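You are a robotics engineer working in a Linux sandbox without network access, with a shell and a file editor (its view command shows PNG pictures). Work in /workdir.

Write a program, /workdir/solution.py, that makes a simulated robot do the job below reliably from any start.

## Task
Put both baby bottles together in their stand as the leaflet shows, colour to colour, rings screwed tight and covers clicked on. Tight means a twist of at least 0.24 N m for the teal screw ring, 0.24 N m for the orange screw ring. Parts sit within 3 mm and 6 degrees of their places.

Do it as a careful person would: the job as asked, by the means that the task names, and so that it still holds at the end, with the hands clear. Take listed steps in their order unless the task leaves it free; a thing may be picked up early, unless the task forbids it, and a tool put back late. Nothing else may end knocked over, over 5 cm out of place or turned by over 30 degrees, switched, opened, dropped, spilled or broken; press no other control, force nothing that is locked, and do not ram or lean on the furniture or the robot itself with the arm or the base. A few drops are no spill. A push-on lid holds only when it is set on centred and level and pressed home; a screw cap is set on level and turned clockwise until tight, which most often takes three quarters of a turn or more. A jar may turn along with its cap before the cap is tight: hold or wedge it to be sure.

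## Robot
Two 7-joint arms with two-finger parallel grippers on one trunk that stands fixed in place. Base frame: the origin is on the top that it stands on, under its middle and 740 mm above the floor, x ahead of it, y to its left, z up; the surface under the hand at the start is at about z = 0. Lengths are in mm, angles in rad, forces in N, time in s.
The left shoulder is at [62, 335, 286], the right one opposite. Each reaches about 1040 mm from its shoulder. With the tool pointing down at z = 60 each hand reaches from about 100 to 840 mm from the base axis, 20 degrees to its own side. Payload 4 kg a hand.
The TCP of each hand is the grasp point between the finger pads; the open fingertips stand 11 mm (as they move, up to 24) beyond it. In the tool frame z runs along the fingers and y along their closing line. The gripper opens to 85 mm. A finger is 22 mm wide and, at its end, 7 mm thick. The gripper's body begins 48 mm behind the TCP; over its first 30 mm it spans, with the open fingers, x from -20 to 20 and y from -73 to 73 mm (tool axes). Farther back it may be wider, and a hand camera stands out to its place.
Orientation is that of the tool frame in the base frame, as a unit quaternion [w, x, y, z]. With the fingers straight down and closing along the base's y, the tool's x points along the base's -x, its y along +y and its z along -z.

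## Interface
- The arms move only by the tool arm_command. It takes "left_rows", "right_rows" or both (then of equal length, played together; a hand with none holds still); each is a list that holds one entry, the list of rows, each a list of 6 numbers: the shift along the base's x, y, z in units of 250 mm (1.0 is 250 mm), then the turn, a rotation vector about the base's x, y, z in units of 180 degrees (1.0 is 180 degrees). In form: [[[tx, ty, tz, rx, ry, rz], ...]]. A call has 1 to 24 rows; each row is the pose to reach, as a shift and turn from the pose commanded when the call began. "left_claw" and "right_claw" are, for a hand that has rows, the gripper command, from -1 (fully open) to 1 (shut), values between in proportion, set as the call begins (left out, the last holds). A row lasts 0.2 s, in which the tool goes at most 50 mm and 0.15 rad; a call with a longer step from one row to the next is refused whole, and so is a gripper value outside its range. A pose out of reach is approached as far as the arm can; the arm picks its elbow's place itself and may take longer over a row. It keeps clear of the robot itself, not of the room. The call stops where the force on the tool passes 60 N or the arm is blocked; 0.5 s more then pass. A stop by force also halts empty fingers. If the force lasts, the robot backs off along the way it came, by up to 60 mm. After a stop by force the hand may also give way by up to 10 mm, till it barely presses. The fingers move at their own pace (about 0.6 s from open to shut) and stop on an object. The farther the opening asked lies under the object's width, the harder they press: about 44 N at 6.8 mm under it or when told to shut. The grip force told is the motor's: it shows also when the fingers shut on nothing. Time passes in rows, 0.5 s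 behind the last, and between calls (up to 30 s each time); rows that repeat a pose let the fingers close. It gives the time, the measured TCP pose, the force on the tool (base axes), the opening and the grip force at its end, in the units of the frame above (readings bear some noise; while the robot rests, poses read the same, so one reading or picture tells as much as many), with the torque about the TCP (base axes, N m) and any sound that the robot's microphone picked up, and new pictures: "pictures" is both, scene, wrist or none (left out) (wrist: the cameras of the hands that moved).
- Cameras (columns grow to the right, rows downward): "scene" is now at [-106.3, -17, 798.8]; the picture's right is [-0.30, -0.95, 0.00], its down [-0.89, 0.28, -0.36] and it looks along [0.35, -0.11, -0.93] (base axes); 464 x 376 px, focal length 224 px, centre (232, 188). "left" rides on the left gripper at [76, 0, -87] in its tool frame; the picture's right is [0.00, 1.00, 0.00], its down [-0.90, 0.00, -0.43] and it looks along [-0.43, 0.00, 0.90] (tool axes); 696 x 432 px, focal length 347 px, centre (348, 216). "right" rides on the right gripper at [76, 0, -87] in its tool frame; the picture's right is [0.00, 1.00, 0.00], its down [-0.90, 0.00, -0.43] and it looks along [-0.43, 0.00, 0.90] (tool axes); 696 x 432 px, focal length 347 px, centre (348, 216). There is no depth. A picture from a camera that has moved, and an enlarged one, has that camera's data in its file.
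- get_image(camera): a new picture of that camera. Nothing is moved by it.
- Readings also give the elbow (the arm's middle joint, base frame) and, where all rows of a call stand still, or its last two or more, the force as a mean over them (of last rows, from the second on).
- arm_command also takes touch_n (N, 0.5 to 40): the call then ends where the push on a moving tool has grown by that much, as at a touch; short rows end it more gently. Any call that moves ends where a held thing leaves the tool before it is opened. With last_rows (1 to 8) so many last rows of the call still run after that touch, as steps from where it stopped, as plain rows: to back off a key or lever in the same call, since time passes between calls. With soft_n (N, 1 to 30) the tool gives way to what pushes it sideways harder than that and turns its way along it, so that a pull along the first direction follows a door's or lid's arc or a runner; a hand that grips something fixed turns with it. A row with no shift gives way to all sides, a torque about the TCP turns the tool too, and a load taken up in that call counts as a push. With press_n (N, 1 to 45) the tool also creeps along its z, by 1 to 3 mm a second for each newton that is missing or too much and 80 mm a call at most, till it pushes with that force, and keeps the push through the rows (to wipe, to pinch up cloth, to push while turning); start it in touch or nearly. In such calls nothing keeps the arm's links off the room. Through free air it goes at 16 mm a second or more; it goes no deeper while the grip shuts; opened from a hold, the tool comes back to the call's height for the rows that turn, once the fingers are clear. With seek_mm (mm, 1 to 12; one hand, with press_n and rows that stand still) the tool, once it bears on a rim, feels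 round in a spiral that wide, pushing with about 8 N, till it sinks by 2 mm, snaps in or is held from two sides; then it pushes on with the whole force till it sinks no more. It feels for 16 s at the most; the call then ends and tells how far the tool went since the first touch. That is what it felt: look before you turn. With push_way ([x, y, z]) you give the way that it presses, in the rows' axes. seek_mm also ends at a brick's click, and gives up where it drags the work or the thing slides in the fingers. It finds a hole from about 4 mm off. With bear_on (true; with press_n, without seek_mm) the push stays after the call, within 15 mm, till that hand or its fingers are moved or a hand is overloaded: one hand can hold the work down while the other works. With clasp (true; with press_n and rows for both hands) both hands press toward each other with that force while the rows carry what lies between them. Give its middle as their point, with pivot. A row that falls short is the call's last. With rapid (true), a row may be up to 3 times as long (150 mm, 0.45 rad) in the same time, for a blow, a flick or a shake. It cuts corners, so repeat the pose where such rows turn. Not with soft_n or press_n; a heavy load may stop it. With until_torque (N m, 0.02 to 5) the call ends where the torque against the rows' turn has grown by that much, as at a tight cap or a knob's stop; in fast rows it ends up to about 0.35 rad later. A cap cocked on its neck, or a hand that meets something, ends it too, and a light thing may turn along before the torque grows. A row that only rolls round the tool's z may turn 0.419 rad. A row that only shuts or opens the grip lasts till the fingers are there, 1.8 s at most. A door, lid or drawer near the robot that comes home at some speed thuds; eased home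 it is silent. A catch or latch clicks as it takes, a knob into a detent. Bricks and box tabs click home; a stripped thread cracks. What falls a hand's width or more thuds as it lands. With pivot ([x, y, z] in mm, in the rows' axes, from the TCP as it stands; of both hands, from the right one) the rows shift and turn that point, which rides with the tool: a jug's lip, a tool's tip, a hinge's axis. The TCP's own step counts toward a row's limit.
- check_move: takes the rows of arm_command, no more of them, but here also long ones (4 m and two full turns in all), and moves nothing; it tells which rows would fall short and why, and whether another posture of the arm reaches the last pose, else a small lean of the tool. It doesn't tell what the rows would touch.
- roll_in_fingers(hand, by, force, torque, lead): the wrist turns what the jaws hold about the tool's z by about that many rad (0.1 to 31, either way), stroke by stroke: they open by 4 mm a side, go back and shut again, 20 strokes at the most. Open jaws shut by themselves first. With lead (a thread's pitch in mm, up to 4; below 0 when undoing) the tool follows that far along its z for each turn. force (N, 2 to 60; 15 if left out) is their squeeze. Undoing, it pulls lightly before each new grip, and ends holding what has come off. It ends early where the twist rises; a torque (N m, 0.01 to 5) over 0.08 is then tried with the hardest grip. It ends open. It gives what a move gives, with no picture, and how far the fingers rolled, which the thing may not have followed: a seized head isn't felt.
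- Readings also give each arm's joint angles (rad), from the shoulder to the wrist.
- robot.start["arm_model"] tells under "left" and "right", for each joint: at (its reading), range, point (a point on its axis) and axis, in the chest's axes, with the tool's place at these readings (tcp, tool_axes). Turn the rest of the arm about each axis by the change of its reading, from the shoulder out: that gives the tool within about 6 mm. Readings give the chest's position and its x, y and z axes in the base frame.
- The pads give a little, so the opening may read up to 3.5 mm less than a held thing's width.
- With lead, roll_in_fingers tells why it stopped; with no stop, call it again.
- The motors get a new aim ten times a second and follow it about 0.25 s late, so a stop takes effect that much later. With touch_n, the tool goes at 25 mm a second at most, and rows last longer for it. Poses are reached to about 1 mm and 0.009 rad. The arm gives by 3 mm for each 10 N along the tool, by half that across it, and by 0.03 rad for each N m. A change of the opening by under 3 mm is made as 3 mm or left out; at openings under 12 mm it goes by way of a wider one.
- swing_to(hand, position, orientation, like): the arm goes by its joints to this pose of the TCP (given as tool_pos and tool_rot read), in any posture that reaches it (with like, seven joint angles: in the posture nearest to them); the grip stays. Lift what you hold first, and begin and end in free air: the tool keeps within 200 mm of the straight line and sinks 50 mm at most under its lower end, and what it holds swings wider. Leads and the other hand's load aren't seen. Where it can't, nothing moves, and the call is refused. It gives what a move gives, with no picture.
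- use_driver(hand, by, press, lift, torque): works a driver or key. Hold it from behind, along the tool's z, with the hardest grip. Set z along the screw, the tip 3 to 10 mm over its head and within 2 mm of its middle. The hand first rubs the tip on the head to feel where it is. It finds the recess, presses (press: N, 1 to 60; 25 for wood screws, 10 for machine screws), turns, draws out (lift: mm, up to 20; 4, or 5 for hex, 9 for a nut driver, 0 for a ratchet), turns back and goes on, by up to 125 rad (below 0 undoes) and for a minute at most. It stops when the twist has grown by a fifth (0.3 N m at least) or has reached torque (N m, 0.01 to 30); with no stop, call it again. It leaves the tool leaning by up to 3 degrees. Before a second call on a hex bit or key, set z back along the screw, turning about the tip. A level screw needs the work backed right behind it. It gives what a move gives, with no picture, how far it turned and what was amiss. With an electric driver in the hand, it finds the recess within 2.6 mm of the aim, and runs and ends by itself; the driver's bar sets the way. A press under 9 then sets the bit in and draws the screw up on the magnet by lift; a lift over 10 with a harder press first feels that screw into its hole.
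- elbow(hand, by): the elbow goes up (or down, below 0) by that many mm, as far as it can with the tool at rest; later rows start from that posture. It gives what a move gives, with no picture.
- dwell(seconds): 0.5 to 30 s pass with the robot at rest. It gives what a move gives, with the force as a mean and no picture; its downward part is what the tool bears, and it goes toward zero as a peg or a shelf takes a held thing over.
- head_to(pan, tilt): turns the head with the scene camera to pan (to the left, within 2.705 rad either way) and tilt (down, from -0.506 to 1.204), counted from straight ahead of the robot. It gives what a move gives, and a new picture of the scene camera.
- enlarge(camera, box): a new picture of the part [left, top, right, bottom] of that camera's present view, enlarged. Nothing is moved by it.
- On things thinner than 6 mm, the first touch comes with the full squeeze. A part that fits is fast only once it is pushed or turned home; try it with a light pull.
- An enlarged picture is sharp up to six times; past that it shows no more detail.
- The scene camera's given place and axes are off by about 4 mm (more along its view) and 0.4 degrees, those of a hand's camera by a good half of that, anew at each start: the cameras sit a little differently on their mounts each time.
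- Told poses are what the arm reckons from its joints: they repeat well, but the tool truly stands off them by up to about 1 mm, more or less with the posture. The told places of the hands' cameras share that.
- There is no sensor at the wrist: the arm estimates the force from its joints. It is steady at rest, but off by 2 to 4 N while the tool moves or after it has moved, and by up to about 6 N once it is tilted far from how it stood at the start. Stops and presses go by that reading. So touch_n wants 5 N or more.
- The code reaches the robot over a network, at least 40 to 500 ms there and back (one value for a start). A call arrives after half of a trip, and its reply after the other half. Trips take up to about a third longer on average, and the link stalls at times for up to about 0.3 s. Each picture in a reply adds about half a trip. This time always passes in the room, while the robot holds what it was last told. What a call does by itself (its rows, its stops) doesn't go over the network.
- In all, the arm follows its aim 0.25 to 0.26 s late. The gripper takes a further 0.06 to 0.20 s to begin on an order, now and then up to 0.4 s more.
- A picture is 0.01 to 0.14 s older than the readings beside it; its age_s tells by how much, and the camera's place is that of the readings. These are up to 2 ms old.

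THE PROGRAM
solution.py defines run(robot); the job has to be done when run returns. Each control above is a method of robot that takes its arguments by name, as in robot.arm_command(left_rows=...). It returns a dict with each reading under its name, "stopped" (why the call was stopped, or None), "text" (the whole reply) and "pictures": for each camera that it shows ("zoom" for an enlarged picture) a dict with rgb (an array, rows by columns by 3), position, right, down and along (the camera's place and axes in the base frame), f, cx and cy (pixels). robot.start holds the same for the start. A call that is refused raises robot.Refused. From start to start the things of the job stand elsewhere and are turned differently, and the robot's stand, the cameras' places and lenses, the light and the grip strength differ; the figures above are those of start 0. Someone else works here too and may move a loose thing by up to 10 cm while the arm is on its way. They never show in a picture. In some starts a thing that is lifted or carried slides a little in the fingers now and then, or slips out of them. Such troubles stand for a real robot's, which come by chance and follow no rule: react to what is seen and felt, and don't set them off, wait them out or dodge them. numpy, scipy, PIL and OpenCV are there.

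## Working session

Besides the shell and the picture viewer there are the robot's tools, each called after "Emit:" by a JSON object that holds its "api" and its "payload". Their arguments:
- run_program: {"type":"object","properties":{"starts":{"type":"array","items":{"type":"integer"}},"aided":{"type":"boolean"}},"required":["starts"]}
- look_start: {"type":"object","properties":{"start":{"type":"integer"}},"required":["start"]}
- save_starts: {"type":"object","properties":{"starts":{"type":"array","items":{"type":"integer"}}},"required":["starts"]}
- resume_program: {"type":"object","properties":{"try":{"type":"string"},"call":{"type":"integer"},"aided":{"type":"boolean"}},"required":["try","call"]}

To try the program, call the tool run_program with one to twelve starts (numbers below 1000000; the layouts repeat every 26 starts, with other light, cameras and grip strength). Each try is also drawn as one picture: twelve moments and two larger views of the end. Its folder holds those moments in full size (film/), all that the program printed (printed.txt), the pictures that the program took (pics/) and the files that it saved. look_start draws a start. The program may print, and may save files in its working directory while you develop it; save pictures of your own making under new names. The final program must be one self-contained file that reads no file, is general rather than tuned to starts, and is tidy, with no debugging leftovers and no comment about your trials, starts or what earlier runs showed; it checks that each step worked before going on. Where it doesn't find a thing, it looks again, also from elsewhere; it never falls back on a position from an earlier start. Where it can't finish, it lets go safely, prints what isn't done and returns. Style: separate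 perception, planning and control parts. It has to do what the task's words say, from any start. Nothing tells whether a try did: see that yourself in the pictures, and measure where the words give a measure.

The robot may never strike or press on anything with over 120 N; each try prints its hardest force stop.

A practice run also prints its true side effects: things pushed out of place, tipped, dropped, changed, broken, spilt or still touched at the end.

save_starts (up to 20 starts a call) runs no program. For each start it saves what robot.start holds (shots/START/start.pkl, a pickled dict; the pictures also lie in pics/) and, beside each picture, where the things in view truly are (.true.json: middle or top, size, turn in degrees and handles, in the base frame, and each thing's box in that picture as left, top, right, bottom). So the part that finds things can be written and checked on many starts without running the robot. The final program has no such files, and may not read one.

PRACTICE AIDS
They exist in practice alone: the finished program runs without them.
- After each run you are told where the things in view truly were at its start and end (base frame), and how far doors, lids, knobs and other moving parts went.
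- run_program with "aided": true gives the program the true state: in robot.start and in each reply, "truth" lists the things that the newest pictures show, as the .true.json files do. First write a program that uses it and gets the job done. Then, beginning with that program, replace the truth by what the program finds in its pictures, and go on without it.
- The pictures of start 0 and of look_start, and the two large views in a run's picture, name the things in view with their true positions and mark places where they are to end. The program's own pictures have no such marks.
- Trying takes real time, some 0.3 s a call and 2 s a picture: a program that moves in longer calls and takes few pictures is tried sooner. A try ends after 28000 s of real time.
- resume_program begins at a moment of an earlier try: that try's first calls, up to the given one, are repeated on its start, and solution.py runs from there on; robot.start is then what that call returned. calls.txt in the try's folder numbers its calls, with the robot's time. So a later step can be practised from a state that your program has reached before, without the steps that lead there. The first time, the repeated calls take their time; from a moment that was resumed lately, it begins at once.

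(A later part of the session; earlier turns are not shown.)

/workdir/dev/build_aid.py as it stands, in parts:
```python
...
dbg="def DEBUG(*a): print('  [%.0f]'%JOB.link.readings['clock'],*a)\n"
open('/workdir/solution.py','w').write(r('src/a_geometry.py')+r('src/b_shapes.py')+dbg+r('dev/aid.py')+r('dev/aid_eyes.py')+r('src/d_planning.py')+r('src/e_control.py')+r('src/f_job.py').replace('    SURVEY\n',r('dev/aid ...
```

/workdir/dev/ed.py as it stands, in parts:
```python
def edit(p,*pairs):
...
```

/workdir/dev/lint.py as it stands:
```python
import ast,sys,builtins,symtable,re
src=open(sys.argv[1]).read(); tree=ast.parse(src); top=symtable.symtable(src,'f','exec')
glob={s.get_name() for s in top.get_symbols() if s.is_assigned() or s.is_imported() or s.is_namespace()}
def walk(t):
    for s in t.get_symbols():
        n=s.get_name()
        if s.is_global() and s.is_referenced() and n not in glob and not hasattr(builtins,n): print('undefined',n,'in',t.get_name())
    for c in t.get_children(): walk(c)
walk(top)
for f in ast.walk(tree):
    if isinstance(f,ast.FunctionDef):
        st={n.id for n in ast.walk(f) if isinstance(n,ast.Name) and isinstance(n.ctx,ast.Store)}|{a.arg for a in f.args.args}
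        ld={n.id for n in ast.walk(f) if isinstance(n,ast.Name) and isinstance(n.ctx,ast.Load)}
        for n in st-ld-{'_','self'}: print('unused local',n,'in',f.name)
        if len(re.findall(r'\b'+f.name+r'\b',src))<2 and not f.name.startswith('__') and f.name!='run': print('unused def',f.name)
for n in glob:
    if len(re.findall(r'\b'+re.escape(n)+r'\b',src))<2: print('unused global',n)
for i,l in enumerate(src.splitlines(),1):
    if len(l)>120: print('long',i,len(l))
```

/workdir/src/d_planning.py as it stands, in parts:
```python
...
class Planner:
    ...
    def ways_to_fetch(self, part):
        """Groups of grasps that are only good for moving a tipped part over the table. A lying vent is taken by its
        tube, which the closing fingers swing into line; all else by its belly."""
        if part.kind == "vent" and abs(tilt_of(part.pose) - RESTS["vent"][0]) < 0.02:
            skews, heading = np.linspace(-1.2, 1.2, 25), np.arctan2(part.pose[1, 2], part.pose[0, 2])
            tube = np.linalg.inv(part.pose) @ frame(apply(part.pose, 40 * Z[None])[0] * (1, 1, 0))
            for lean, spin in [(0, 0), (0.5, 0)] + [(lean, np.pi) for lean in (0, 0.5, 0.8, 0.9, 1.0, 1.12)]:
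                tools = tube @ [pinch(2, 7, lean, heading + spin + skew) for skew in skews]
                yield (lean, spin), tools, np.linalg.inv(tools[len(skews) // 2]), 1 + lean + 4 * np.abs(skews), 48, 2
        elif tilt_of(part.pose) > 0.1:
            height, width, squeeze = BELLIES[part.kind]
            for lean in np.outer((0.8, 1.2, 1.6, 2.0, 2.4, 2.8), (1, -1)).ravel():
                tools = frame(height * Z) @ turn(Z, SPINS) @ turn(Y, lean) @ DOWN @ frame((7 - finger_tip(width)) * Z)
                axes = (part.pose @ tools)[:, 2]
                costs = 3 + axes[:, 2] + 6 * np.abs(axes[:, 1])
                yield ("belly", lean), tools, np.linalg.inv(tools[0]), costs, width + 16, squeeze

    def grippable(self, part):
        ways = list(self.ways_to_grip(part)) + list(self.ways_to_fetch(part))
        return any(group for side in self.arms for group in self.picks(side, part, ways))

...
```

```bash
cd /workdir/dev; export OMP_NUM_THREADS=1; cat > e1.py <<'E'
from ed import edit
edit('src/d_planning.py',("np.linspace(-1.2, 1.2, 25)","np.linspace(-1.1, 1.1, 23)"),
('''    def grippable(self, part):
        ways''','''    def grippable(self, part):
        """Whether any hand can lift a part as it lies."""
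        ways'''))
E
PYTHONPATH=. python e1.py; cd ..; sh dev/build_final.sh; python dev/lint.py solution.py; diff runs/040_start260/solution.py solution.py
```

```text
2337 lines; longest 120
768c768,772
<     return propped if propped.worth() > flat.worth() + (0.08 if borne else 0.25) else flat
---
>     if propped.worth() > flat.worth() + (0.08 if borne else 0.25):
>         return propped
>     settled = possible(replace(propped, pose=resting(thing.kind, propped.pose)), others)
>     lies = abs(tilt_of(settled.pose) - tilt_of(propped.pose)) < 0.15 and abs(lowest(thing.kind, propped.pose)) < 3
>     return settled if lies and settled.worth() > flat.worth() + 0.06 else flat
997a1002
> HANDY = 380 * X  # a place on the table that both hands reach well
1411c1416
<             skews, heading = np.linspace(-1, 1, 15), np.arctan2(part.pose[1, 2], part.pose[0, 2])
---
>             skews, heading = np.linspace(-1.1, 1.1, 23), np.arctan2(part.pose[1, 2], part.pose[0, 2])
1413c1418
<             for lean, spin in [(0, 0), (0.5, 0)] + [(lean, np.pi) for lean in (0, 0.5, 0.8, 1.0, 1.12)]:
---
>             for lean, spin in [(0, 0), (0.5, 0)] + [(lean, np.pi) for lean in (0, 0.5, 0.8, 0.9, 1.0, 1.12)]:
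1423a1429,1433
>     def grippable(self, part):
>         """Whether any hand can lift a part as it lies."""
>         ways = list(self.ways_to_grip(part)) + list(self.ways_to_fetch(part))
>         return any(group for side in self.arms for group in self.picks(side, part, ways))
> 
1425c1435
<         """The shifts of a part over the table by which it meets nothing, with their costs, the best first."""
---
>         """The shifts of a part over the table by which it meets nothing, the best first."""
1428,1429c1438,1439
<         for shift in circle(45, 0, count=12):
<             swept = points + np.linspace(0, 1, 5)[:, None, None] * shift
---
>         for shift in np.concatenate([circle(length, 0, count=18) for length in (45, 65, 90)]):
>             swept = points + np.linspace(0, 1, 9)[:, None, None] * shift
1432d1441
<             reach = min(np.linalg.norm((end - arm.shoulder)[:2]) for arm in self.arms.values())
1435,1436c1444,1468
<                 found.append((abs(reach - 450) / 20 - min(gaps[-1], 50) / 15 + self.rng.random(), shift))
<         return sorted(found, key=lambda option: option[0])
---
>                 cost = np.linalg.norm(end - HANDY) + np.linalg.norm(shift) / 3 - min(gaps[-1], 30) / 2
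>                 found.append((cost + 5 * self.rng.random(), shift))
>         return [shift for _, shift in sorted(found, key=lambda option: option[0])]
> 
>     def poke(self, part, shift):
>         """The best way to push a part by a shift with the shut fingers, which bear on its bulk; or None."""
>         height, way, hand = max(3, part.middle()[2] - 10), unit(shift), hand_balls(0)
>         points = np.concatenate(part.pieces()) - part.middle() * (1, 1, 0)
>         ahead = points[np.abs(points @ np.cross(way, Z)) < 15]
>         first = (ahead @ way).min(initial=-10)
>         if (ahead[ahead[:, 2] > height + 5] @ way).min(initial=0) > first + 12:
>             return None
>         start = part.middle() * (1, 1, 0) + (first - 18) * way
>         spins, leans = (grid.ravel() for grid in np.meshgrid(SPINS, (0, 0.5, 0.75, 0.9, 1.1)))
>         tools = frame(start) @ np.array([pinch(height, 0, lean, spin) for spin, lean in zip(spins, leans)])
>         stroke, found = shift + 10 * way, []
>         for side in self.arms:
>             key = (part, side, tuple(shift), tuple(part.middle() // 30))
>             space = self.free_space(side)
>             fits = np.all([space.hand_fits(backed(tools, back), hand) for back in (0, 20, 45)], axis=0)
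>             index, cost, (hover, _) = self.free_space(side, absent=[part]).options(
>                 tools, hand, [[(backed(tools, HOVER), hand)], [(moved(tools, stroke), hand)]])
>             found += [Grasp(side, np.linalg.inv(part.pose) @ tools[i], None, 0, 0, q, cost=c + leans[i], key=key,
>                             shove=stroke) for i, c, q in zip(index, cost, hover) if fits[i] and key not in self.failed]
>         return min(found, key=lambda grasp: grasp.cost, default=None)
1439,1457c1471,1480
<         """For a part that no grasp reaches: a push with the shut fingers toward a handier place, or None."""
<         spins, leans = (grid.ravel() for grid in np.meshgrid(SPINS, (0, 0.5, 0.9, 1.1)))
<         pokes = np.array([pinch(max(3, part.middle()[2] - 10), 0, lean, spin) for spin, lean in zip(spins, leans)])
<         hand, points = hand_balls(0), np.concatenate(part.pieces()) - part.middle()
<         for _, shift in self.pushes(part):
<             way, found = unit(shift), []
<             behind = (points[np.abs(points @ np.cross(way, Z)) < 15] @ way).min(initial=-10) - 18
<             tools, stroke = frame((part.middle() + behind * way) * (1, 1, 0)) @ pokes, shift + 10 * way
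<             for side in self.arms:
<                 space = self.free_space(side)
<                 fits = np.all([space.hand_fits(backed(tools, back), hand) for back in (0, 20, 45)], axis=0)
<                 index, cost, (hover, _) = self.free_space(side, absent=[part]).options(
<                     tools, hand, [[(backed(tools, HOVER), hand)], [(moved(tools, stroke), hand)]])
<                 found += [Grasp(side, np.linalg.inv(part.pose) @ tools[i], None, 0, 0, q, cost=c + leans[i],
<                                 key=(part, side, tuple(shift), i), shove=stroke)
<                           for i, c, q in zip(index, cost, hover) if fits[i]]
<             if found := [grasp for grasp in found if grasp.key not in self.failed]:
<                 return min(found, key=lambda grasp: grasp.cost)
<         return None
---
>         """For a part that no grasp reaches: a push to where one does, or else toward a handier place; or None."""
>         pose, pokes = part.pose, []
>         for shift in self.pushes(part):
>             if len(pokes) < 10 and (grasp := self.poke(part, shift)):
>                 pokes.append(grasp)
>                 part.pose = moved(pose, shift)
>                 good, part.pose = self.grippable(part), pose
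>                 if good:
>                     return grasp
>         return pokes[0] if pokes else None
1559,1563c1582,1591
<     def make_room(self, part, well):
<         """A neighbour that keeps the hands from a part, with a grasp that slides it aside a little; or None."""
<         def takeable():
<             return self.direct(part, well) or self.relay(part, well)
< 
---
>     def free_up(self, part, well):
>         """For a part that cannot be taken as it lies: a shove, with the thing that it moves; or None."""
>         found = self.make_room(part, lambda: self.direct(part, well) or self.relay(part, well))
>         if not found and (nudge := self.nudge(part)):
>             return nudge, part
>         return found or self.make_room(part, lambda: self.nudge(part))
> 
>     def make_room(self, part, plan):
>         """A grasp that slides a neighbour aside a little so that a plan for the part comes about, with that
>         neighbour; or None."""
1565c1593
<                   and not thing.well and thing.home is None and tilt_of(thing.pose) < 0.1]
---
>                   and not thing.well and tilt_of(thing.pose) < 0.1 and distance(thing.pose, part.pose) < 280]
1567,1569c1595,1598
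<             home, shifts = thing.pose, circle(40, 0, count=8)
<             thing.pose = moved(home, 2000 * Z)
<             grasp = takeable()
---
>             pose, place = thing.pose, thing.pose[:3, 3]
>             shifts = circle(40, 0, count=8) + (ORIGIN if thing.home is None else (thing.home - place) * (1, 1, 0))
>             thing.pose = moved(pose, 2000 * Z)
>             grasp = plan()
1572c1601
<                 off_line = np.abs(np.cross(home[:3, 3] + shifts - part.middle(), way)[:, 2])
---
>                 off_line = np.abs(np.cross(place + shifts - part.middle(), way)[:, 2])
1574,1575c1603,1604
<                 thing.pose = moved(home, shift)
<                 good, thing.pose = takeable(), home
---
>                 thing.pose = moved(pose, shift)
>                 good, thing.pose = np.linalg.norm(shift) > 10 and plan(), pose
1579c1608
<             thing.pose = home
---
>             thing.pose = pose
2020,2021c2049,2050
<                 grasp, thing = self.planner.make_room(thing, well) or (None, thing)
<             if not grasp and not (grasp := self.planner.nudge(thing)):
---
>                 grasp, thing = self.planner.free_up(thing, well) or (None, thing)
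>             if not grasp:
2043c2072
<             if seen and elsewhere:
---
>             if seen and elsewhere and not self.world.upset:
2055c2084
<             part.home = part.pose[:3, 3]
---
>             part.home = part.pose[:3, 3] if part.home is None else part.home
2064a2094,2097
>         if part.well and hand.width > grasp.squeeze + 10:
>             hand.grip(85)
>             self.world.lose(part)
>             raise Trouble(f"the fingers closed on more than the {part}")
```

Emit:
{"api": "run_program", "payload": {"starts": [272,273,274,275,276,277,278,279,280,281,282,283]}}

```text
start 272: the program ran to its end; ended at 858 s after 513 calls; force stops 0; side effects: none; picture: runs/042_start272/film.png
truly, at the start (base frame, mm): bottle stand middle [515.0, -186.0, 17.0], turned 151.0 degrees; teal star bottle middle [396.0, -47.0, 53.0], turned -44.0 degrees; vent tube middle [314.0, -120.0, 12.0], turned -177.0 degrees; bottle teat middle [499.0, 37.0, 18.0], turned 63.0 degrees; orange star bottle middle [723.0, -265.0, 53.0], turned -169.0 degrees; vent tube middle [926.0, -132.0, 12.0], turned 0.0 degrees; bottle teat middle [656.0, -79.0, 18.0], turned -165.0 degrees; teal screw ring middle [338.0, -264.0, 10.0], turned 120.0 degrees; teal bottle cover middle [361.0, 48.0, 24.0], turned -22.0 degrees; orange screw ring middle [755.0, -111.0, 10.0], turned 172.0 degrees; orange bottle cover middle [629.0, 37.0, 24.0], turned 107.0 degrees; bottle leaflet middle [662.0, 253.0, 133.0], turned -9.0 degrees; tube holder middle [240.0, -25.0, 33.0], turned -90.0 degrees
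truly, at the end (base frame, mm): bottle stand middle [516.0, -185.0, 17.0], turned 151.0 degrees; teal star bottle middle [559.0, -209.0, 61.0], turned -112.0 degrees; vent tube middle [559.0, -210.0, 74.0], turned 60.0 degrees; bottle teat middle [474.0, -161.0, 133.0], turned -14.0 degrees; orange star bottle middle [475.0, -161.0, 61.0], turned 115.0 degrees; vent tube middle [474.0, -161.0, 74.0], turned -154.0 degrees; bottle teat middle [559.0, -210.0, 133.0], turned 116.0 degrees; teal screw ring middle [559.0, -209.0, 111.0], turned -79.0 degrees; teal bottle cover middle [559.0, -209.0, 133.0], turned -48.0 degrees; orange screw ring middle [475.0, -161.0, 111.0], turned -80.0 degrees; orange bottle cover middle [475.0, -161.0, 133.0], turned 144.0 degrees
97 s: the bottle of the teal bottle is in place
130 s: the bottle of the orange bottle is in place
173 s: the vent of the teal bottle is in place
268 s: the vent of the orange bottle is in place
310 s: the teat of the teal bottle is in place
351 s: the teat of the orange bottle is in place
534 s: the teal ring took a twist of 0.60 N m
557 s: the ring of the teal bottle is in place
728 s: the orange ring took a twist of 0.66 N m
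751 s: the ring of the orange bottle is in place
802 s: the cover of the teal bottle is in place
853 s: the cover of the orange bottle is in place
Both bottles are put together.

start 273: the program ran to its end; ended at 816 s after 488 calls; force stops 0; side effects: none; picture: runs/042_start273/film.png
truly, at the start (base frame, mm): bottle stand middle [689.0, 188.0, 17.0], turned 172.0 degrees; teal star bottle middle [528.0, 57.0, 53.0], turned -34.0 degrees; vent tube middle [602.0, 40.0, 12.0], turned -180.0 degrees; bottle teat middle [703.0, 3.0, 18.0], turned -168.0 degrees; orange star bottle middle [415.0, 41.0, 53.0], turned 115.0 degrees; vent tube middle [272.0, -133.0, 12.0], turned -172.0 degrees; bottle teat middle [262.0, 114.0, 18.0], turned 22.0 degrees; teal screw ring middle [789.0, -25.0, 10.0], turned -72.0 degrees; teal bottle cover middle [622.0, -53.0, 24.0], turned 133.0 degrees; orange screw ring middle [370.0, 239.0, 10.0], turned -123.0 degrees; orange bottle cover middle [124.0, 103.0, 24.0], turned -69.0 degrees; bottle leaflet middle [584.0, -291.0, 133.0], turned -173.0 degrees; tube holder middle [240.0, 25.0, 33.0], turned 90.0 degrees
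truly, at the end (base frame, mm): bottle stand middle [690.0, 188.0, 17.0], turned 171.0 degrees; teal star bottle middle [739.0, 180.0, 61.0], turned -133.0 degrees; orange star bottle middle [642.0, 196.0, 61.0], turned 41.0 degrees; vent tube middle [739.0, 180.0, 74.0], turned 78.0 degrees; teal screw ring middle [739.0, 180.0, 111.0], turned 59.0 degrees; teal bottle cover middle [739.0, 180.0, 133.0], turned 161.0 degrees; orange screw ring middle [642.0, 196.0, 111.0], turned 74.0 degrees; orange bottle cover middle [642.0, 196.0, 133.0], turned 86.0 degrees
108 s: the bottle of the teal bottle is in place
142 s: the bottle of the orange bottle is in place
185 s: the vent of the teal bottle is in place
234 s: the vent of the orange bottle is in place
278 s: the teat of the teal bottle is in place
320 s: the teat of the orange bottle is in place
489 s: the teal ring took a twist of 0.80 N m
507 s: the ring of the teal bottle is in place
679 s: the orange ring took a twist of 0.75 N m
704 s: the ring of the orange bottle is in place
753 s: the cover of the teal bottle is in place
812 s: the cover of the orange bottle is in place
Both bottles are put together.

start 274: the program ran to its end; ended at 755 s after 495 calls; force stops 0; side effects: none; picture: runs/042_start274/film.png
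truly, at the start (base frame, mm): bottle stand middle [591.0, -121.0, 17.0], turned -96.0 degrees; teal star bottle middle [459.0, 72.0, 53.0], turned -12.0 degrees; vent tube middle [306.0, 108.0, 12.0], turned 23.0 degrees; bottle teat middle [340.0, -151.0, 18.0], turned -61.0 degrees; orange star bottle middle [655.0, 130.0, 53.0], turned -106.0 degrees; vent tube middle [635.0, -281.0, 12.0], turned 21.0 degrees; bottle teat middle [684.0, -110.0, 18.0], turned -23.0 degrees; teal screw ring middle [369.0, -44.0, 10.0], turned 90.0 degrees; teal bottle cover middle [469.0, -228.0, 24.0], turned 26.0 degrees; orange screw ring middle [819.0, -185.0, 10.0], turned 54.0 degrees; orange bottle cover middle [744.0, 66.0, 24.0], turned 81.0 degrees; bottle leaflet middle [584.0, 292.0, 133.0], turned -3.0 degrees; tube holder middle [240.0, -25.0, 33.0], turned -90.0 degrees
truly, at the end (base frame, mm): bottle stand middle [591.0, -121.0, 17.0], turned -96.0 degrees; teal star bottle middle [597.0, -73.0, 61.0], turned -111.0 degrees; vent tube middle [597.0, -73.0, 74.0], turned -20.0 degrees; bottle teat middle [587.0, -168.0, 133.0], turned 166.0 degrees; orange star bottle middle [587.0, -168.0, 61.0], turned 132.0 degrees; vent tube middle [587.0, -168.0, 74.0], turned -36.0 degrees; bottle teat middle [597.0, -73.0, 133.0], turned -88.0 degrees; teal screw ring middle [597.0, -73.0, 111.0], turned 146.0 degrees; teal bottle cover middle [597.0, -73.0, 133.0], turned 81.0 degrees; orange screw ring middle [587.0, -168.0, 111.0], turned 164.0 degrees; orange bottle cover middle [587.0, -168.0, 133.0], turned 103.0 degrees
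88 s: the bottle of the teal bottle is in place
127 s: the bottle of the orange bottle is in place
173 s: the vent of the teal bottle is in place
211 s: the vent of the orange bottle is in place
246 s: the teat of the teal bottle is in place
285 s: the teat of the orange bottle is in place
445 s: the teal ring took a twist of 0.70 N m
468 s: the ring of the teal bottle is in place
629 s: the orange ring took a twist of 0.63 N m
651 s: the ring of the orange bottle is in place
700 s: the cover of the teal bottle is in place
748 s: the cover of the orange bottle is in place
Both bottles are put together.

start 275: the program ran to its end; ended at 1548 s after 977 calls; force stops 0; side effects: none; picture: runs/042_start275/film.png
truly, at the start (base frame, mm): bottle stand middle [196.0, 142.0, 17.0], turned 50.0 degrees; teal star bottle middle [430.0, -158.0, 53.0], turned -109.0 degrees; vent tube middle [412.0, 245.0, 12.0], turned 180.0 degrees; bottle teat middle [356.0, 211.0, 18.0], turned 93.0 degrees; orange star bottle middle [262.0, -50.0, 53.0], turned -156.0 degrees; vent tube middle [120.0, -196.0, 12.0], turned 38.0 degrees; bottle teat middle [302.0, -263.0, 18.0], turned -17.0 degrees; teal screw ring middle [260.0, -144.0, 10.0], turned 36.0 degrees; teal bottle cover middle [429.0, 125.0, 24.0], turned -134.0 degrees; orange screw ring middle [409.0, -477.0, 10.0], turned 122.0 degrees; orange bottle cover middle [426.0, -283.0, 24.0], turned -136.0 degrees; bottle leaflet middle [623.0, -60.0, 133.0], turned -83.0 degrees; tube holder middle [325.0, 310.0, 33.0], turned -180.0 degrees; tube holder middle [325.0, -410.0, 33.0], turned -180.0 degrees
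truly, at the end (base frame, mm): bottle stand middle [195.0, 142.0, 17.0], turned 49.0 degrees; teal star bottle middle [163.0, 107.0, 61.0], turned 130.0 degrees; vent tube middle [164.0, 107.0, 74.0], turned 103.0 degrees; bottle teat middle [163.0, 107.0, 133.0], turned -48.0 degrees; orange star bottle middle [226.0, 179.0, 61.0], turned 151.0 degrees; vent tube middle [226.0, 179.0, 74.0], turned -98.0 degrees; bottle teat middle [226.0, 179.0, 133.0], turned 46.0 degrees; teal screw ring middle [163.0, 107.0, 111.0], turned 165.0 degrees; teal bottle cover middle [163.0, 107.0, 133.0], turned -128.0 degrees; orange screw ring middle [226.0, 179.0, 111.0], turned -30.0 degrees; orange bottle cover middle [226.0, 179.0, 133.0], turned -2.0 degrees
103 s: the bottle of the teal bottle is in place
139 s: the bottle of the orange bottle is in place
198 s: the vent of the teal bottle is in place
238 s: the vent of the orange bottle is in place
289 s: the teat of the teal bottle is in place
329 s: the teat of the orange bottle is in place
727 s: the teal ring took only -0.07 N m
1062 s: the teal ring took only -0.28 N m
1204 s: the teal ring took a twist of 0.84 N m
1239 s: the ring of the teal bottle is in place
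1410 s: the orange ring took a twist of 0.49 N m
1432 s: the ring of the orange bottle is in place
1488 s: the cover of the teal bottle is in place
1541 s: the cover of the orange bottle is in place
Both bottles are put together.

start 276: the program ran to its end; ended at 800 s after 473 calls; force stops 0; side effects: none; picture: runs/042_start276/film.png
truly, at the start (base frame, mm): bottle stand middle [589.0, -136.0, 17.0], turned -97.0 degrees; teal star bottle middle [295.0, 63.0, 53.0], turned -16.0 degrees; vent tube middle [183.0, -115.0, 12.0], turned -156.0 degrees; bottle teat middle [379.0, 67.0, 18.0], turned -43.0 degrees; orange star bottle middle [417.0, -44.0, 53.0], turned -166.0 degrees; vent tube middle [857.0, -85.0, 12.0], turned -101.0 degrees; bottle teat middle [550.0, 14.0, 18.0], turned 164.0 degrees; teal screw ring middle [405.0, -178.0, 10.0], turned 109.0 degrees; teal bottle cover middle [321.0, -28.0, 24.0], turned -88.0 degrees; orange screw ring middle [761.0, 27.0, 10.0], turned 33.0 degrees; orange bottle cover middle [711.0, -67.0, 24.0], turned -62.0 degrees; bottle leaflet middle [471.0, 257.0, 133.0], turned 14.0 degrees; tube holder middle [240.0, -25.0, 33.0], turned -90.0 degrees
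truly, at the end (base frame, mm): bottle stand middle [589.0, -136.0, 17.0], turned -96.0 degrees; teal star bottle middle [595.0, -89.0, 61.0], turned -118.0 degrees; vent tube middle [584.0, -184.0, 74.0], turned 46.0 degrees; bottle teat middle [584.0, -184.0, 133.0], turned -158.0 degrees; orange star bottle middle [584.0, -184.0, 61.0], turned 119.0 degrees; vent tube middle [595.0, -90.0, 74.0], turned 128.0 degrees; bottle teat middle [595.0, -89.0, 133.0], turned 84.0 degrees; teal screw ring middle [595.0, -89.0, 111.0], turned -106.0 degrees; teal bottle cover middle [594.0, -89.0, 134.0], turned -86.0 degrees; orange screw ring middle [584.0, -184.0, 111.0], turned 129.0 degrees; orange bottle cover middle [584.0, -184.0, 133.0], turned -78.0 degrees
100 s: the bottle of the teal bottle is in place
138 s: the bottle of the orange bottle is in place
179 s: the vent of the teal bottle is in place
224 s: the vent of the orange bottle is in place
264 s: the teat of the teal bottle is in place
304 s: the teat of the orange bottle is in place
471 s: the teal ring took a twist of 0.99 N m
494 s: the ring of the teal bottle is in place
667 s: the orange ring took a twist of 0.80 N m
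691 s: the ring of the orange bottle is in place
742 s: the cover of the teal bottle is in place
793 s: the cover of the orange bottle is in place
Both bottles are put together.

start 277: the program ran to its end; ended at 816 s after 488 calls; force stops 0; side effects: none; picture: runs/042_start277/film.png
truly, at the start (base frame, mm): bottle stand middle [579.0, -212.0, 17.0], turned -94.0 degrees; teal star bottle middle [318.0, -60.0, 53.0], turned -172.0 degrees; vent tube middle [354.0, 63.0, 12.0], turned -68.0 degrees; bottle teat middle [99.0, -171.0, 18.0], turned -35.0 degrees; orange star bottle middle [552.0, -55.0, 53.0], turned -46.0 degrees; vent tube middle [767.0, -247.0, 12.0], turned -104.0 degrees; bottle teat middle [467.0, 9.0, 18.0], turned 83.0 degrees; teal screw ring middle [469.0, -178.0, 10.0], turned -31.0 degrees; teal bottle cover middle [574.0, 47.0, 24.0], turned 124.0 degrees; orange screw ring middle [709.0, -46.0, 10.0], turned -4.0 degrees; orange bottle cover middle [688.0, 54.0, 24.0], turned -140.0 degrees; bottle leaflet middle [521.0, 251.0, 133.0], turned -7.0 degrees; tube holder middle [190.0, -25.0, 33.0], turned -90.0 degrees
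truly, at the end (base frame, mm): bottle stand middle [579.0, -212.0, 17.0], turned -94.0 degrees; teal star bottle middle [582.0, -164.0, 61.0], turned 52.0 degrees; vent tube middle [575.0, -261.0, 74.0], turned 34.0 degrees; bottle teat middle [575.0, -261.0, 133.0], turned -70.0 degrees; orange star bottle middle [575.0, -260.0, 61.0], turned -64.0 degrees; vent tube middle [582.0, -165.0, 74.0], turned 119.0 degrees; bottle teat middle [582.0, -165.0, 133.0], turned 4.0 degrees; teal screw ring middle [582.0, -164.0, 111.0], turned 95.0 degrees; teal bottle cover middle [582.0, -164.0, 133.0], turned 101.0 degrees; orange screw ring middle [575.0, -260.0, 111.0], turned 84.0 degrees; orange bottle cover middle [575.0, -260.0, 133.0], turned 174.0 degrees
98 s: the bottle of the teal bottle is in place
138 s: the bottle of the orange bottle is in place
176 s: the vent of the teal bottle is in place
221 s: the vent of the orange bottle is in place
272 s: the teat of the teal bottle is in place
325 s: the teat of the orange bottle is in place
498 s: the teal ring took a twist of 0.68 N m
519 s: the ring of the teal bottle is in place
686 s: the orange ring took a twist of 0.89 N m
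707 s: the ring of the orange bottle is in place
757 s: the cover of the teal bottle is in place
810 s: the cover of the orange bottle is in place
Both bottles are put together.

start 278: the program ran to its end; ended at 921 s after 633 calls; force stops 0; side effects: none; picture: runs/042_start278/film.png
truly, at the start (base frame, mm): bottle stand middle [523.0, -114.0, 17.0], turned -178.0 degrees; teal star bottle middle [375.0, -255.0, 53.0], turned -169.0 degrees; vent tube middle [461.0, 70.0, 12.0], turned 6.0 degrees; bottle teat middle [302.0, -13.0, 18.0], turned 24.0 degrees; orange star bottle middle [373.0, -125.0, 53.0], turned -108.0 degrees; vent tube middle [646.0, -260.0, 12.0], turned 51.0 degrees; bottle teat middle [691.0, -161.0, 18.0], turned -110.0 degrees; teal screw ring middle [256.0, -108.0, 10.0], turned -27.0 degrees; teal bottle cover middle [550.0, 11.0, 24.0], turned -163.0 degrees; orange screw ring middle [776.0, -66.0, 10.0], turned 50.0 degrees; orange bottle cover middle [812.0, 66.0, 24.0], turned 57.0 degrees; bottle leaflet middle [573.0, 278.0, 133.0], turned 1.0 degrees; tube holder middle [190.0, -25.0, 33.0], turned -90.0 degrees
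truly, at the end (base frame, mm): bottle stand middle [524.0, -114.0, 17.0], turned -177.0 degrees; teal star bottle middle [572.0, -110.0, 61.0], turned 164.0 degrees; vent tube middle [477.0, -116.0, 74.0], turned 5.0 degrees; bottle teat middle [477.0, -116.0, 133.0], turned -33.0 degrees; orange star bottle middle [477.0, -116.0, 61.0], turned -127.0 degrees; bottle teat middle [573.0, -111.0, 133.0], turned -160.0 degrees; teal screw ring middle [572.0, -110.0, 111.0], turned 167.0 degrees; teal bottle cover middle [572.0, -110.0, 133.0], turned -168.0 degrees; orange screw ring middle [477.0, -116.0, 111.0], turned 156.0 degrees; orange bottle cover middle [477.0, -116.0, 133.0], turned 12.0 degrees
98 s: the bottle of the teal bottle is in place
130 s: the bottle of the orange bottle is in place
168 s: the vent of the teal bottle is in place
203 s: the vent of the orange bottle is in place
243 s: the teat of the teal bottle is in place
281 s: the teat of the orange bottle is in place
434 s: the teal ring took a twist of 0.47 N m
456 s: the ring of the teal bottle is in place
794 s: the orange ring took a twist of 0.34 N m
817 s: the ring of the orange bottle is in place
863 s: the cover of the teal bottle is in place
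916 s: the cover of the orange bottle is in place
Both bottles are put together.

start 279: the program ran to its end; ended at 945 s after 486 calls; force stops 0; side effects: none; picture: runs/042_start279/film.png
truly, at the start (base frame, mm): bottle stand middle [545.0, 148.0, 17.0], turned 91.0 degrees; teal star bottle middle [626.0, -55.0, 53.0], turned 150.0 degrees; vent tube middle [753.0, -2.0, 12.0], turned -94.0 degrees; bottle teat middle [641.0, 104.0, 18.0], turned 125.0 degrees; orange star bottle middle [517.0, -67.0, 53.0], turned -48.0 degrees; vent tube middle [303.0, 200.0, 12.0], turned 50.0 degrees; bottle teat middle [345.0, -58.0, 18.0], turned 38.0 degrees; teal screw ring middle [846.0, 78.0, 10.0], turned 61.0 degrees; teal bottle cover middle [777.0, 193.0, 24.0], turned 114.0 degrees; orange screw ring middle [248.0, -69.0, 10.0], turned 29.0 degrees; orange bottle cover middle [99.0, 4.0, 24.0], turned -14.0 degrees; bottle leaflet middle [499.0, -254.0, 133.0], turned 172.0 degrees; tube holder middle [240.0, 25.0, 33.0], turned 90.0 degrees
truly, at the end (base frame, mm): bottle stand middle [545.0, 148.0, 17.0], turned 91.0 degrees; teal star bottle middle [547.0, 100.0, 61.0], turned 104.0 degrees; orange star bottle middle [544.0, 196.0, 61.0], turned -65.0 degrees; bottle teat middle [544.0, 196.0, 133.0], turned 20.0 degrees; teal screw ring middle [547.0, 100.0, 111.0], turned -145.0 degrees; teal bottle cover middle [547.0, 100.0, 133.0], turned 73.0 degrees; orange screw ring middle [544.0, 196.0, 111.0], turned 176.0 degrees; orange bottle cover middle [544.0, 196.0, 133.0], turned 78.0 degrees
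123 s: the bottle of the teal bottle is in place
165 s: the bottle of the orange bottle is in place
213 s: the vent of the teal bottle is in place
260 s: the vent of the orange bottle is in place
309 s: the teat of the teal bottle is in place
358 s: the teat of the orange bottle is in place
561 s: the teal ring took a twist of 0.64 N m
588 s: the ring of the teal bottle is in place
786 s: the orange ring took a twist of 0.56 N m
814 s: the ring of the orange bottle is in place
874 s: the cover of the teal bottle is in place
938 s: the cover of the orange bottle is in place
Both bottles are put together.

start 280: the program ran to its end; ended at 856 s after 547 calls; force stops 0; side effects: none; picture: runs/042_start280/film.png
truly, at the start (base frame, mm): bottle stand middle [412.0, 206.0, 17.0], turned 115.0 degrees; teal star bottle middle [467.0, 32.0, 53.0], turned -110.0 degrees; vent tube middle [648.0, -67.0, 12.0], turned 119.0 degrees; bottle teat middle [451.0, -49.0, 18.0], turned -130.0 degrees; orange star bottle middle [592.0, 186.0, 53.0], turned 43.0 degrees; vent tube middle [246.0, -72.0, 12.0], turned 105.0 degrees; bottle teat middle [169.0, -160.0, 18.0], turned -3.0 degrees; teal screw ring middle [707.0, 77.0, 10.0], turned -168.0 degrees; teal bottle cover middle [974.0, -34.0, 24.0], turned 131.0 degrees; orange screw ring middle [367.0, 38.0, 10.0], turned -72.0 degrees; orange bottle cover middle [110.0, 173.0, 24.0], turned 60.0 degrees; bottle leaflet middle [454.0, -277.0, 133.0], turned 173.0 degrees; tube holder middle [140.0, 25.0, 33.0], turned 90.0 degrees
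truly, at the end (base frame, mm): bottle stand middle [413.0, 206.0, 17.0], turned 115.0 degrees; teal star bottle middle [435.0, 163.0, 61.0], turned -179.0 degrees; orange star bottle middle [394.0, 250.0, 61.0], turned -10.0 degrees; teal bottle cover middle [435.0, 163.0, 133.0], turned 143.0 degrees; orange bottle cover middle [394.0, 250.0, 133.0], turned 13.0 degrees
100 s: the bottle of the teal bottle is in place
135 s: the bottle of the orange bottle is in place
176 s: the vent of the teal bottle is in place
226 s: the vent of the orange bottle is in place
266 s: the teat of the teal bottle is in place
310 s: the teat of the orange bottle is in place
465 s: the teal ring took a twist of 0.71 N m
485 s: the ring of the teal bottle is in place
646 s: the orange ring took a twist of 0.56 N m
670 s: the ring of the orange bottle is in place
762 s: the cover of the teal bottle is in place
828 s: the cover of the orange bottle is in place
Both bottles are put together.

start 281: the program ran to its end; ended at 812 s after 499 calls; force stops 0; side effects: none; picture: runs/042_start281/film.png
truly, at the start (base frame, mm): bottle stand middle [335.0, 138.0, 17.0], turned 152.0 degrees; teal star bottle middle [470.0, 191.0, 53.0], turned 50.0 degrees; vent tube middle [584.0, 526.0, 12.0], turned 63.0 degrees; bottle teat middle [385.0, 280.0, 18.0], turned 86.0 degrees; orange star bottle middle [61.0, -201.0, 53.0], turned 63.0 degrees; vent tube middle [236.0, -97.0, 12.0], turned 136.0 degrees; bottle teat middle [205.0, 341.0, 18.0], turned -146.0 degrees; teal screw ring middle [452.0, 453.0, 10.0], turned -41.0 degrees; teal bottle cover middle [468.0, 590.0, 24.0], turned 163.0 degrees; orange screw ring middle [264.0, 296.0, 10.0],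 turned -168.0 degrees; orange bottle cover middle [123.0, 194.0, 24.0], turned -35.0 degrees; bottle leaflet middle [558.0, -16.0, 133.0], turned -129.0 degrees; tube holder middle [590.0, 414.0, 33.0], turned 135.0 degrees
truly, at the end (base frame, mm): bottle stand middle [335.0, 138.0, 17.0], turned 152.0 degrees; teal star bottle middle [378.0, 116.0, 61.0], turned -19.0 degrees; vent tube middle [291.0, 161.0, 74.0], turned -116.0 degrees; orange star bottle middle [291.0, 162.0, 61.0], turned 151.0 degrees; bottle teat middle [291.0, 161.0, 133.0], turned 143.0 degrees; teal screw ring middle [378.0, 116.0, 111.0], turned -4.0 degrees; teal bottle cover middle [378.0, 116.0, 133.0], turned 59.0 degrees; orange screw ring middle [291.0, 162.0, 111.0], turned -57.0 degrees; orange bottle cover middle [291.0, 162.0, 133.0], turned -36.0 degrees
97 s: the bottle of the teal bottle is in place
143 s: the bottle of the orange bottle is in place
182 s: the vent of the teal bottle is in place
220 s: the vent of the orange bottle is in place
260 s: the teat of the teal bottle is in place
304 s: the teat of the orange bottle is in place
465 s: the teal ring took a twist of 0.69 N m
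488 s: the ring of the teal bottle is in place
667 s: the orange ring took a twist of 0.54 N m
691 s: the ring of the orange bottle is in place
745 s: the cover of the teal bottle is in place
803 s: the cover of the orange bottle is in place
Both bottles are put together.

start 282: the program ran to its end; ended at 880 s after 518 calls; force stops 0; side effects: none; picture: runs/042_start282/film.png
truly, at the start (base frame, mm): bottle stand middle [567.0, 38.0, 17.0], turned 27.0 degrees; teal star bottle middle [122.0, -111.0, 53.0], turned -132.0 degrees; vent tube middle [208.0, -151.0, 12.0], turned 4.0 degrees; bottle teat middle [372.0, -66.0, 18.0], turned 69.0 degrees; orange star bottle middle [529.0, -216.0, 53.0], turned -118.0 degrees; vent tube middle [679.0, -182.0, 12.0], turned 113.0 degrees; bottle teat middle [951.0, -36.0, 18.0], turned -73.0 degrees; teal screw ring middle [379.0, 60.0, 10.0], turned -144.0 degrees; teal bottle cover middle [260.0, -17.0, 24.0], turned -14.0 degrees; orange screw ring middle [757.0, -72.0, 10.0], turned -42.0 degrees; orange bottle cover middle [606.0, -86.0, 24.0], turned -90.0 degrees; bottle leaflet middle [454.0, 269.0, 133.0], turned -1.0 degrees; tube holder middle [140.0, -25.0, 33.0], turned -90.0 degrees
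truly, at the end (base frame, mm): bottle stand middle [568.0, 38.0, 17.0], turned 26.0 degrees; teal star bottle middle [526.0, 17.0, 61.0], turned -156.0 degrees; orange star bottle middle [611.0, 58.0, 61.0], turned -149.0 degrees; teal bottle cover middle [526.0, 17.0, 133.0], turned 37.0 degrees; orange bottle cover middle [611.0, 59.0, 134.0], turned -94.0 degrees
109 s: the bottle of the teal bottle is in place
145 s: the bottle of the orange bottle is in place
186 s: the vent of the teal bottle is in place
235 s: the vent of the orange bottle is in place
279 s: the teat of the teal bottle is in place
353 s: the teat of the orange bottle is in place
516 s: the teal ring took a twist of 0.65 N m
540 s: the ring of the teal bottle is in place
726 s: the orange ring took a twist of 0.85 N m
748 s: the ring of the orange bottle is in place
798 s: the cover of the teal bottle is in place
848 s: the cover of the orange bottle is in place
Both bottles are put together.

start 283: the program ran to its end; ended at 1509 s after 778 calls; force stops 0; side effects: none; picture: runs/042_start283/film.png
truly, at the start (base frame, mm): bottle stand middle [269.0, -101.0, 17.0], turned -71.0 degrees; teal star bottle middle [414.0, -105.0, 53.0], turned -156.0 degrees; vent tube middle [432.0, 16.0, 12.0], turned 169.0 degrees; bottle teat middle [160.0, -157.0, 18.0], turned 80.0 degrees; orange star bottle middle [161.0, -335.0, 53.0], turned 53.0 degrees; bottle teat middle [219.0, -249.0, 18.0], turned 122.0 degrees; teal screw ring middle [94.0, -113.0, 10.0], turned -5.0 degrees; teal bottle cover middle [404.0, 261.0, 24.0], turned -71.0 degrees; orange screw ring middle [468.0, -203.0, 10.0], turned 40.0 degrees; orange bottle cover middle [424.0, -315.0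, 24.0], turned 17.0 degrees; tube holder middle [325.0, -510.0, 33.0], turned 180.0 degrees; bottle leaflet middle [639.0, -200.0, 133.0], turned -90.0 degrees; tube holder middle [325.0, 210.0, 33.0], turned 180.0 degrees
truly, at the end (base frame, mm): bottle stand middle [270.0, -101.0, 17.0], turned -72.0 degrees; teal star bottle middle [254.0, -55.0, 61.0], turned 170.0 degrees; vent tube middle [254.0, -55.0, 74.0], turned 37.0 degrees; orange star bottle middle [286.0, -146.0, 61.0], turned -10.0 degrees; teal screw ring middle [254.0, -55.0, 111.0], turned 128.0 degrees; teal bottle cover middle [254.0, -55.0, 133.0], turned -131.0 degrees; orange screw ring middle [286.0, -146.0, 111.0], turned 151.0 degrees; orange bottle cover middle [286.0, -146.0, 133.0], turned 27.0 degrees
142 s: the bottle of the teal bottle is in place
189 s: the orange bottle has slipped in or out of the left hand
276 s: the bottle of the orange bottle is in place
327 s: the vent of the teal bottle is in place
802 s: the vent has slipped in or out of the right hand
812 s: the vent has slipped in or out of the right hand
816 s: the vent has slipped in or out of the right hand
820 s: the vent has slipped in or out of the right hand
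910 s: the vent of the orange bottle is in place
957 s: the teat of the teal bottle is in place
996 s: the teat of the orange bottle is in place
1155 s: the teal ring took a twist of 0.84 N m
1178 s: the ring of the teal bottle is in place
1353 s: the orange ring took a twist of 0.42 N m
1383 s: the ring of the orange bottle is in place
1440 s: the cover of the teal bottle is in place
1502 s: the cover of the orange bottle is in place
Both bottles are put together.
```

```bash
cd /workdir; cmp solution.py runs/042_start272/solution.py && echo same; python dev/lint.py solution.py; cat dev/ends.py; ls runs | tail -15
```

```text
same
"""contact sheet of the last wrist picture of each run of a batch, cropped round the stand"""
import sys,glob,json,cv2,numpy as np,re
ims=[]
for r in sorted(glob.glob(f'/workdir/runs/{sys.argv[1]}_*')):
    ps=sorted([p for p in glob.glob(r+'/pics/*.png') if re.search('_(left|right).png',p)],key=lambda p:int(p.split('/')[-1].split('_')[0]))
    im=cv2.imread(ps[int(sys.argv[2]) if len(sys.argv)>2 else -1]); im=im[40:400,168:528]
    im=np.clip(im*(110/im.mean()),0,255).astype(np.uint8)
    cv2.putText(im,r[-3:],(3,16),0,0.6,(0,255,255),2); ims.append(im)
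while len(ims)%4: ims.append(ims[0]*0)
cv2.imwrite('/workdir/view/v.png',np.vstack([np.hstack(ims[i:i+4]) for i in range(0,len(ims),4)]))
041_start34
041_start60
041_start86
042_start272
042_start273
042_start274
042_start275
042_start276
042_start277
042_start278
042_start279
042_start280
042_start281
042_start282
042_start283
```

```bash
cd /workdir; python dev/ends.py 042; cat runs/042_start283/printed.txt | head -80; echo ------; cat runs/042_start275/printed.txt | head -60
```

```text
142 s: the bottle of the teal bottle is in place
189 s: the orange bottle has slipped in or out of the left hand
276 s: the bottle of the orange bottle is in place
327 s: the vent of the teal bottle is in place
802 s: the vent has slipped in or out of the right hand
812 s: the vent has slipped in or out of the right hand
816 s: the vent has slipped in or out of the right hand
820 s: the vent has slipped in or out of the right hand
910 s: the vent of the orange bottle is in place
957 s: the teat of the teal bottle is in place
996 s: the teat of the orange bottle is in place
1155 s: the teal ring took a twist of 0.84 N m
1178 s: the ring of the teal bottle is in place
1353 s: the orange ring took a twist of 0.42 N m
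1383 s: the ring of the orange bottle is in place
1440 s: the cover of the teal bottle is in place
1502 s: the cover of the orange bottle is in place
Both bottles are put together.
------
103 s: the bottle of the teal bottle is in place
139 s: the bottle of the orange bottle is in place
198 s: the vent of the teal bottle is in place
238 s: the vent of the orange bottle is in place
289 s: the teat of the teal bottle is in place
329 s: the teat of the orange bottle is in place
727 s: the teal ring took only -0.07 N m
1062 s: the teal ring took only -0.28 N m
1204 s: the teal ring took a twist of 0.84 N m
1239 s: the ring of the teal bottle is in place
1410 s: the orange ring took a twist of 0.49 N m
1432 s: the ring of the orange bottle is in place
1488 s: the cover of the teal bottle is in place
1541 s: the cover of the orange bottle is in place
Both bottles are put together.
```

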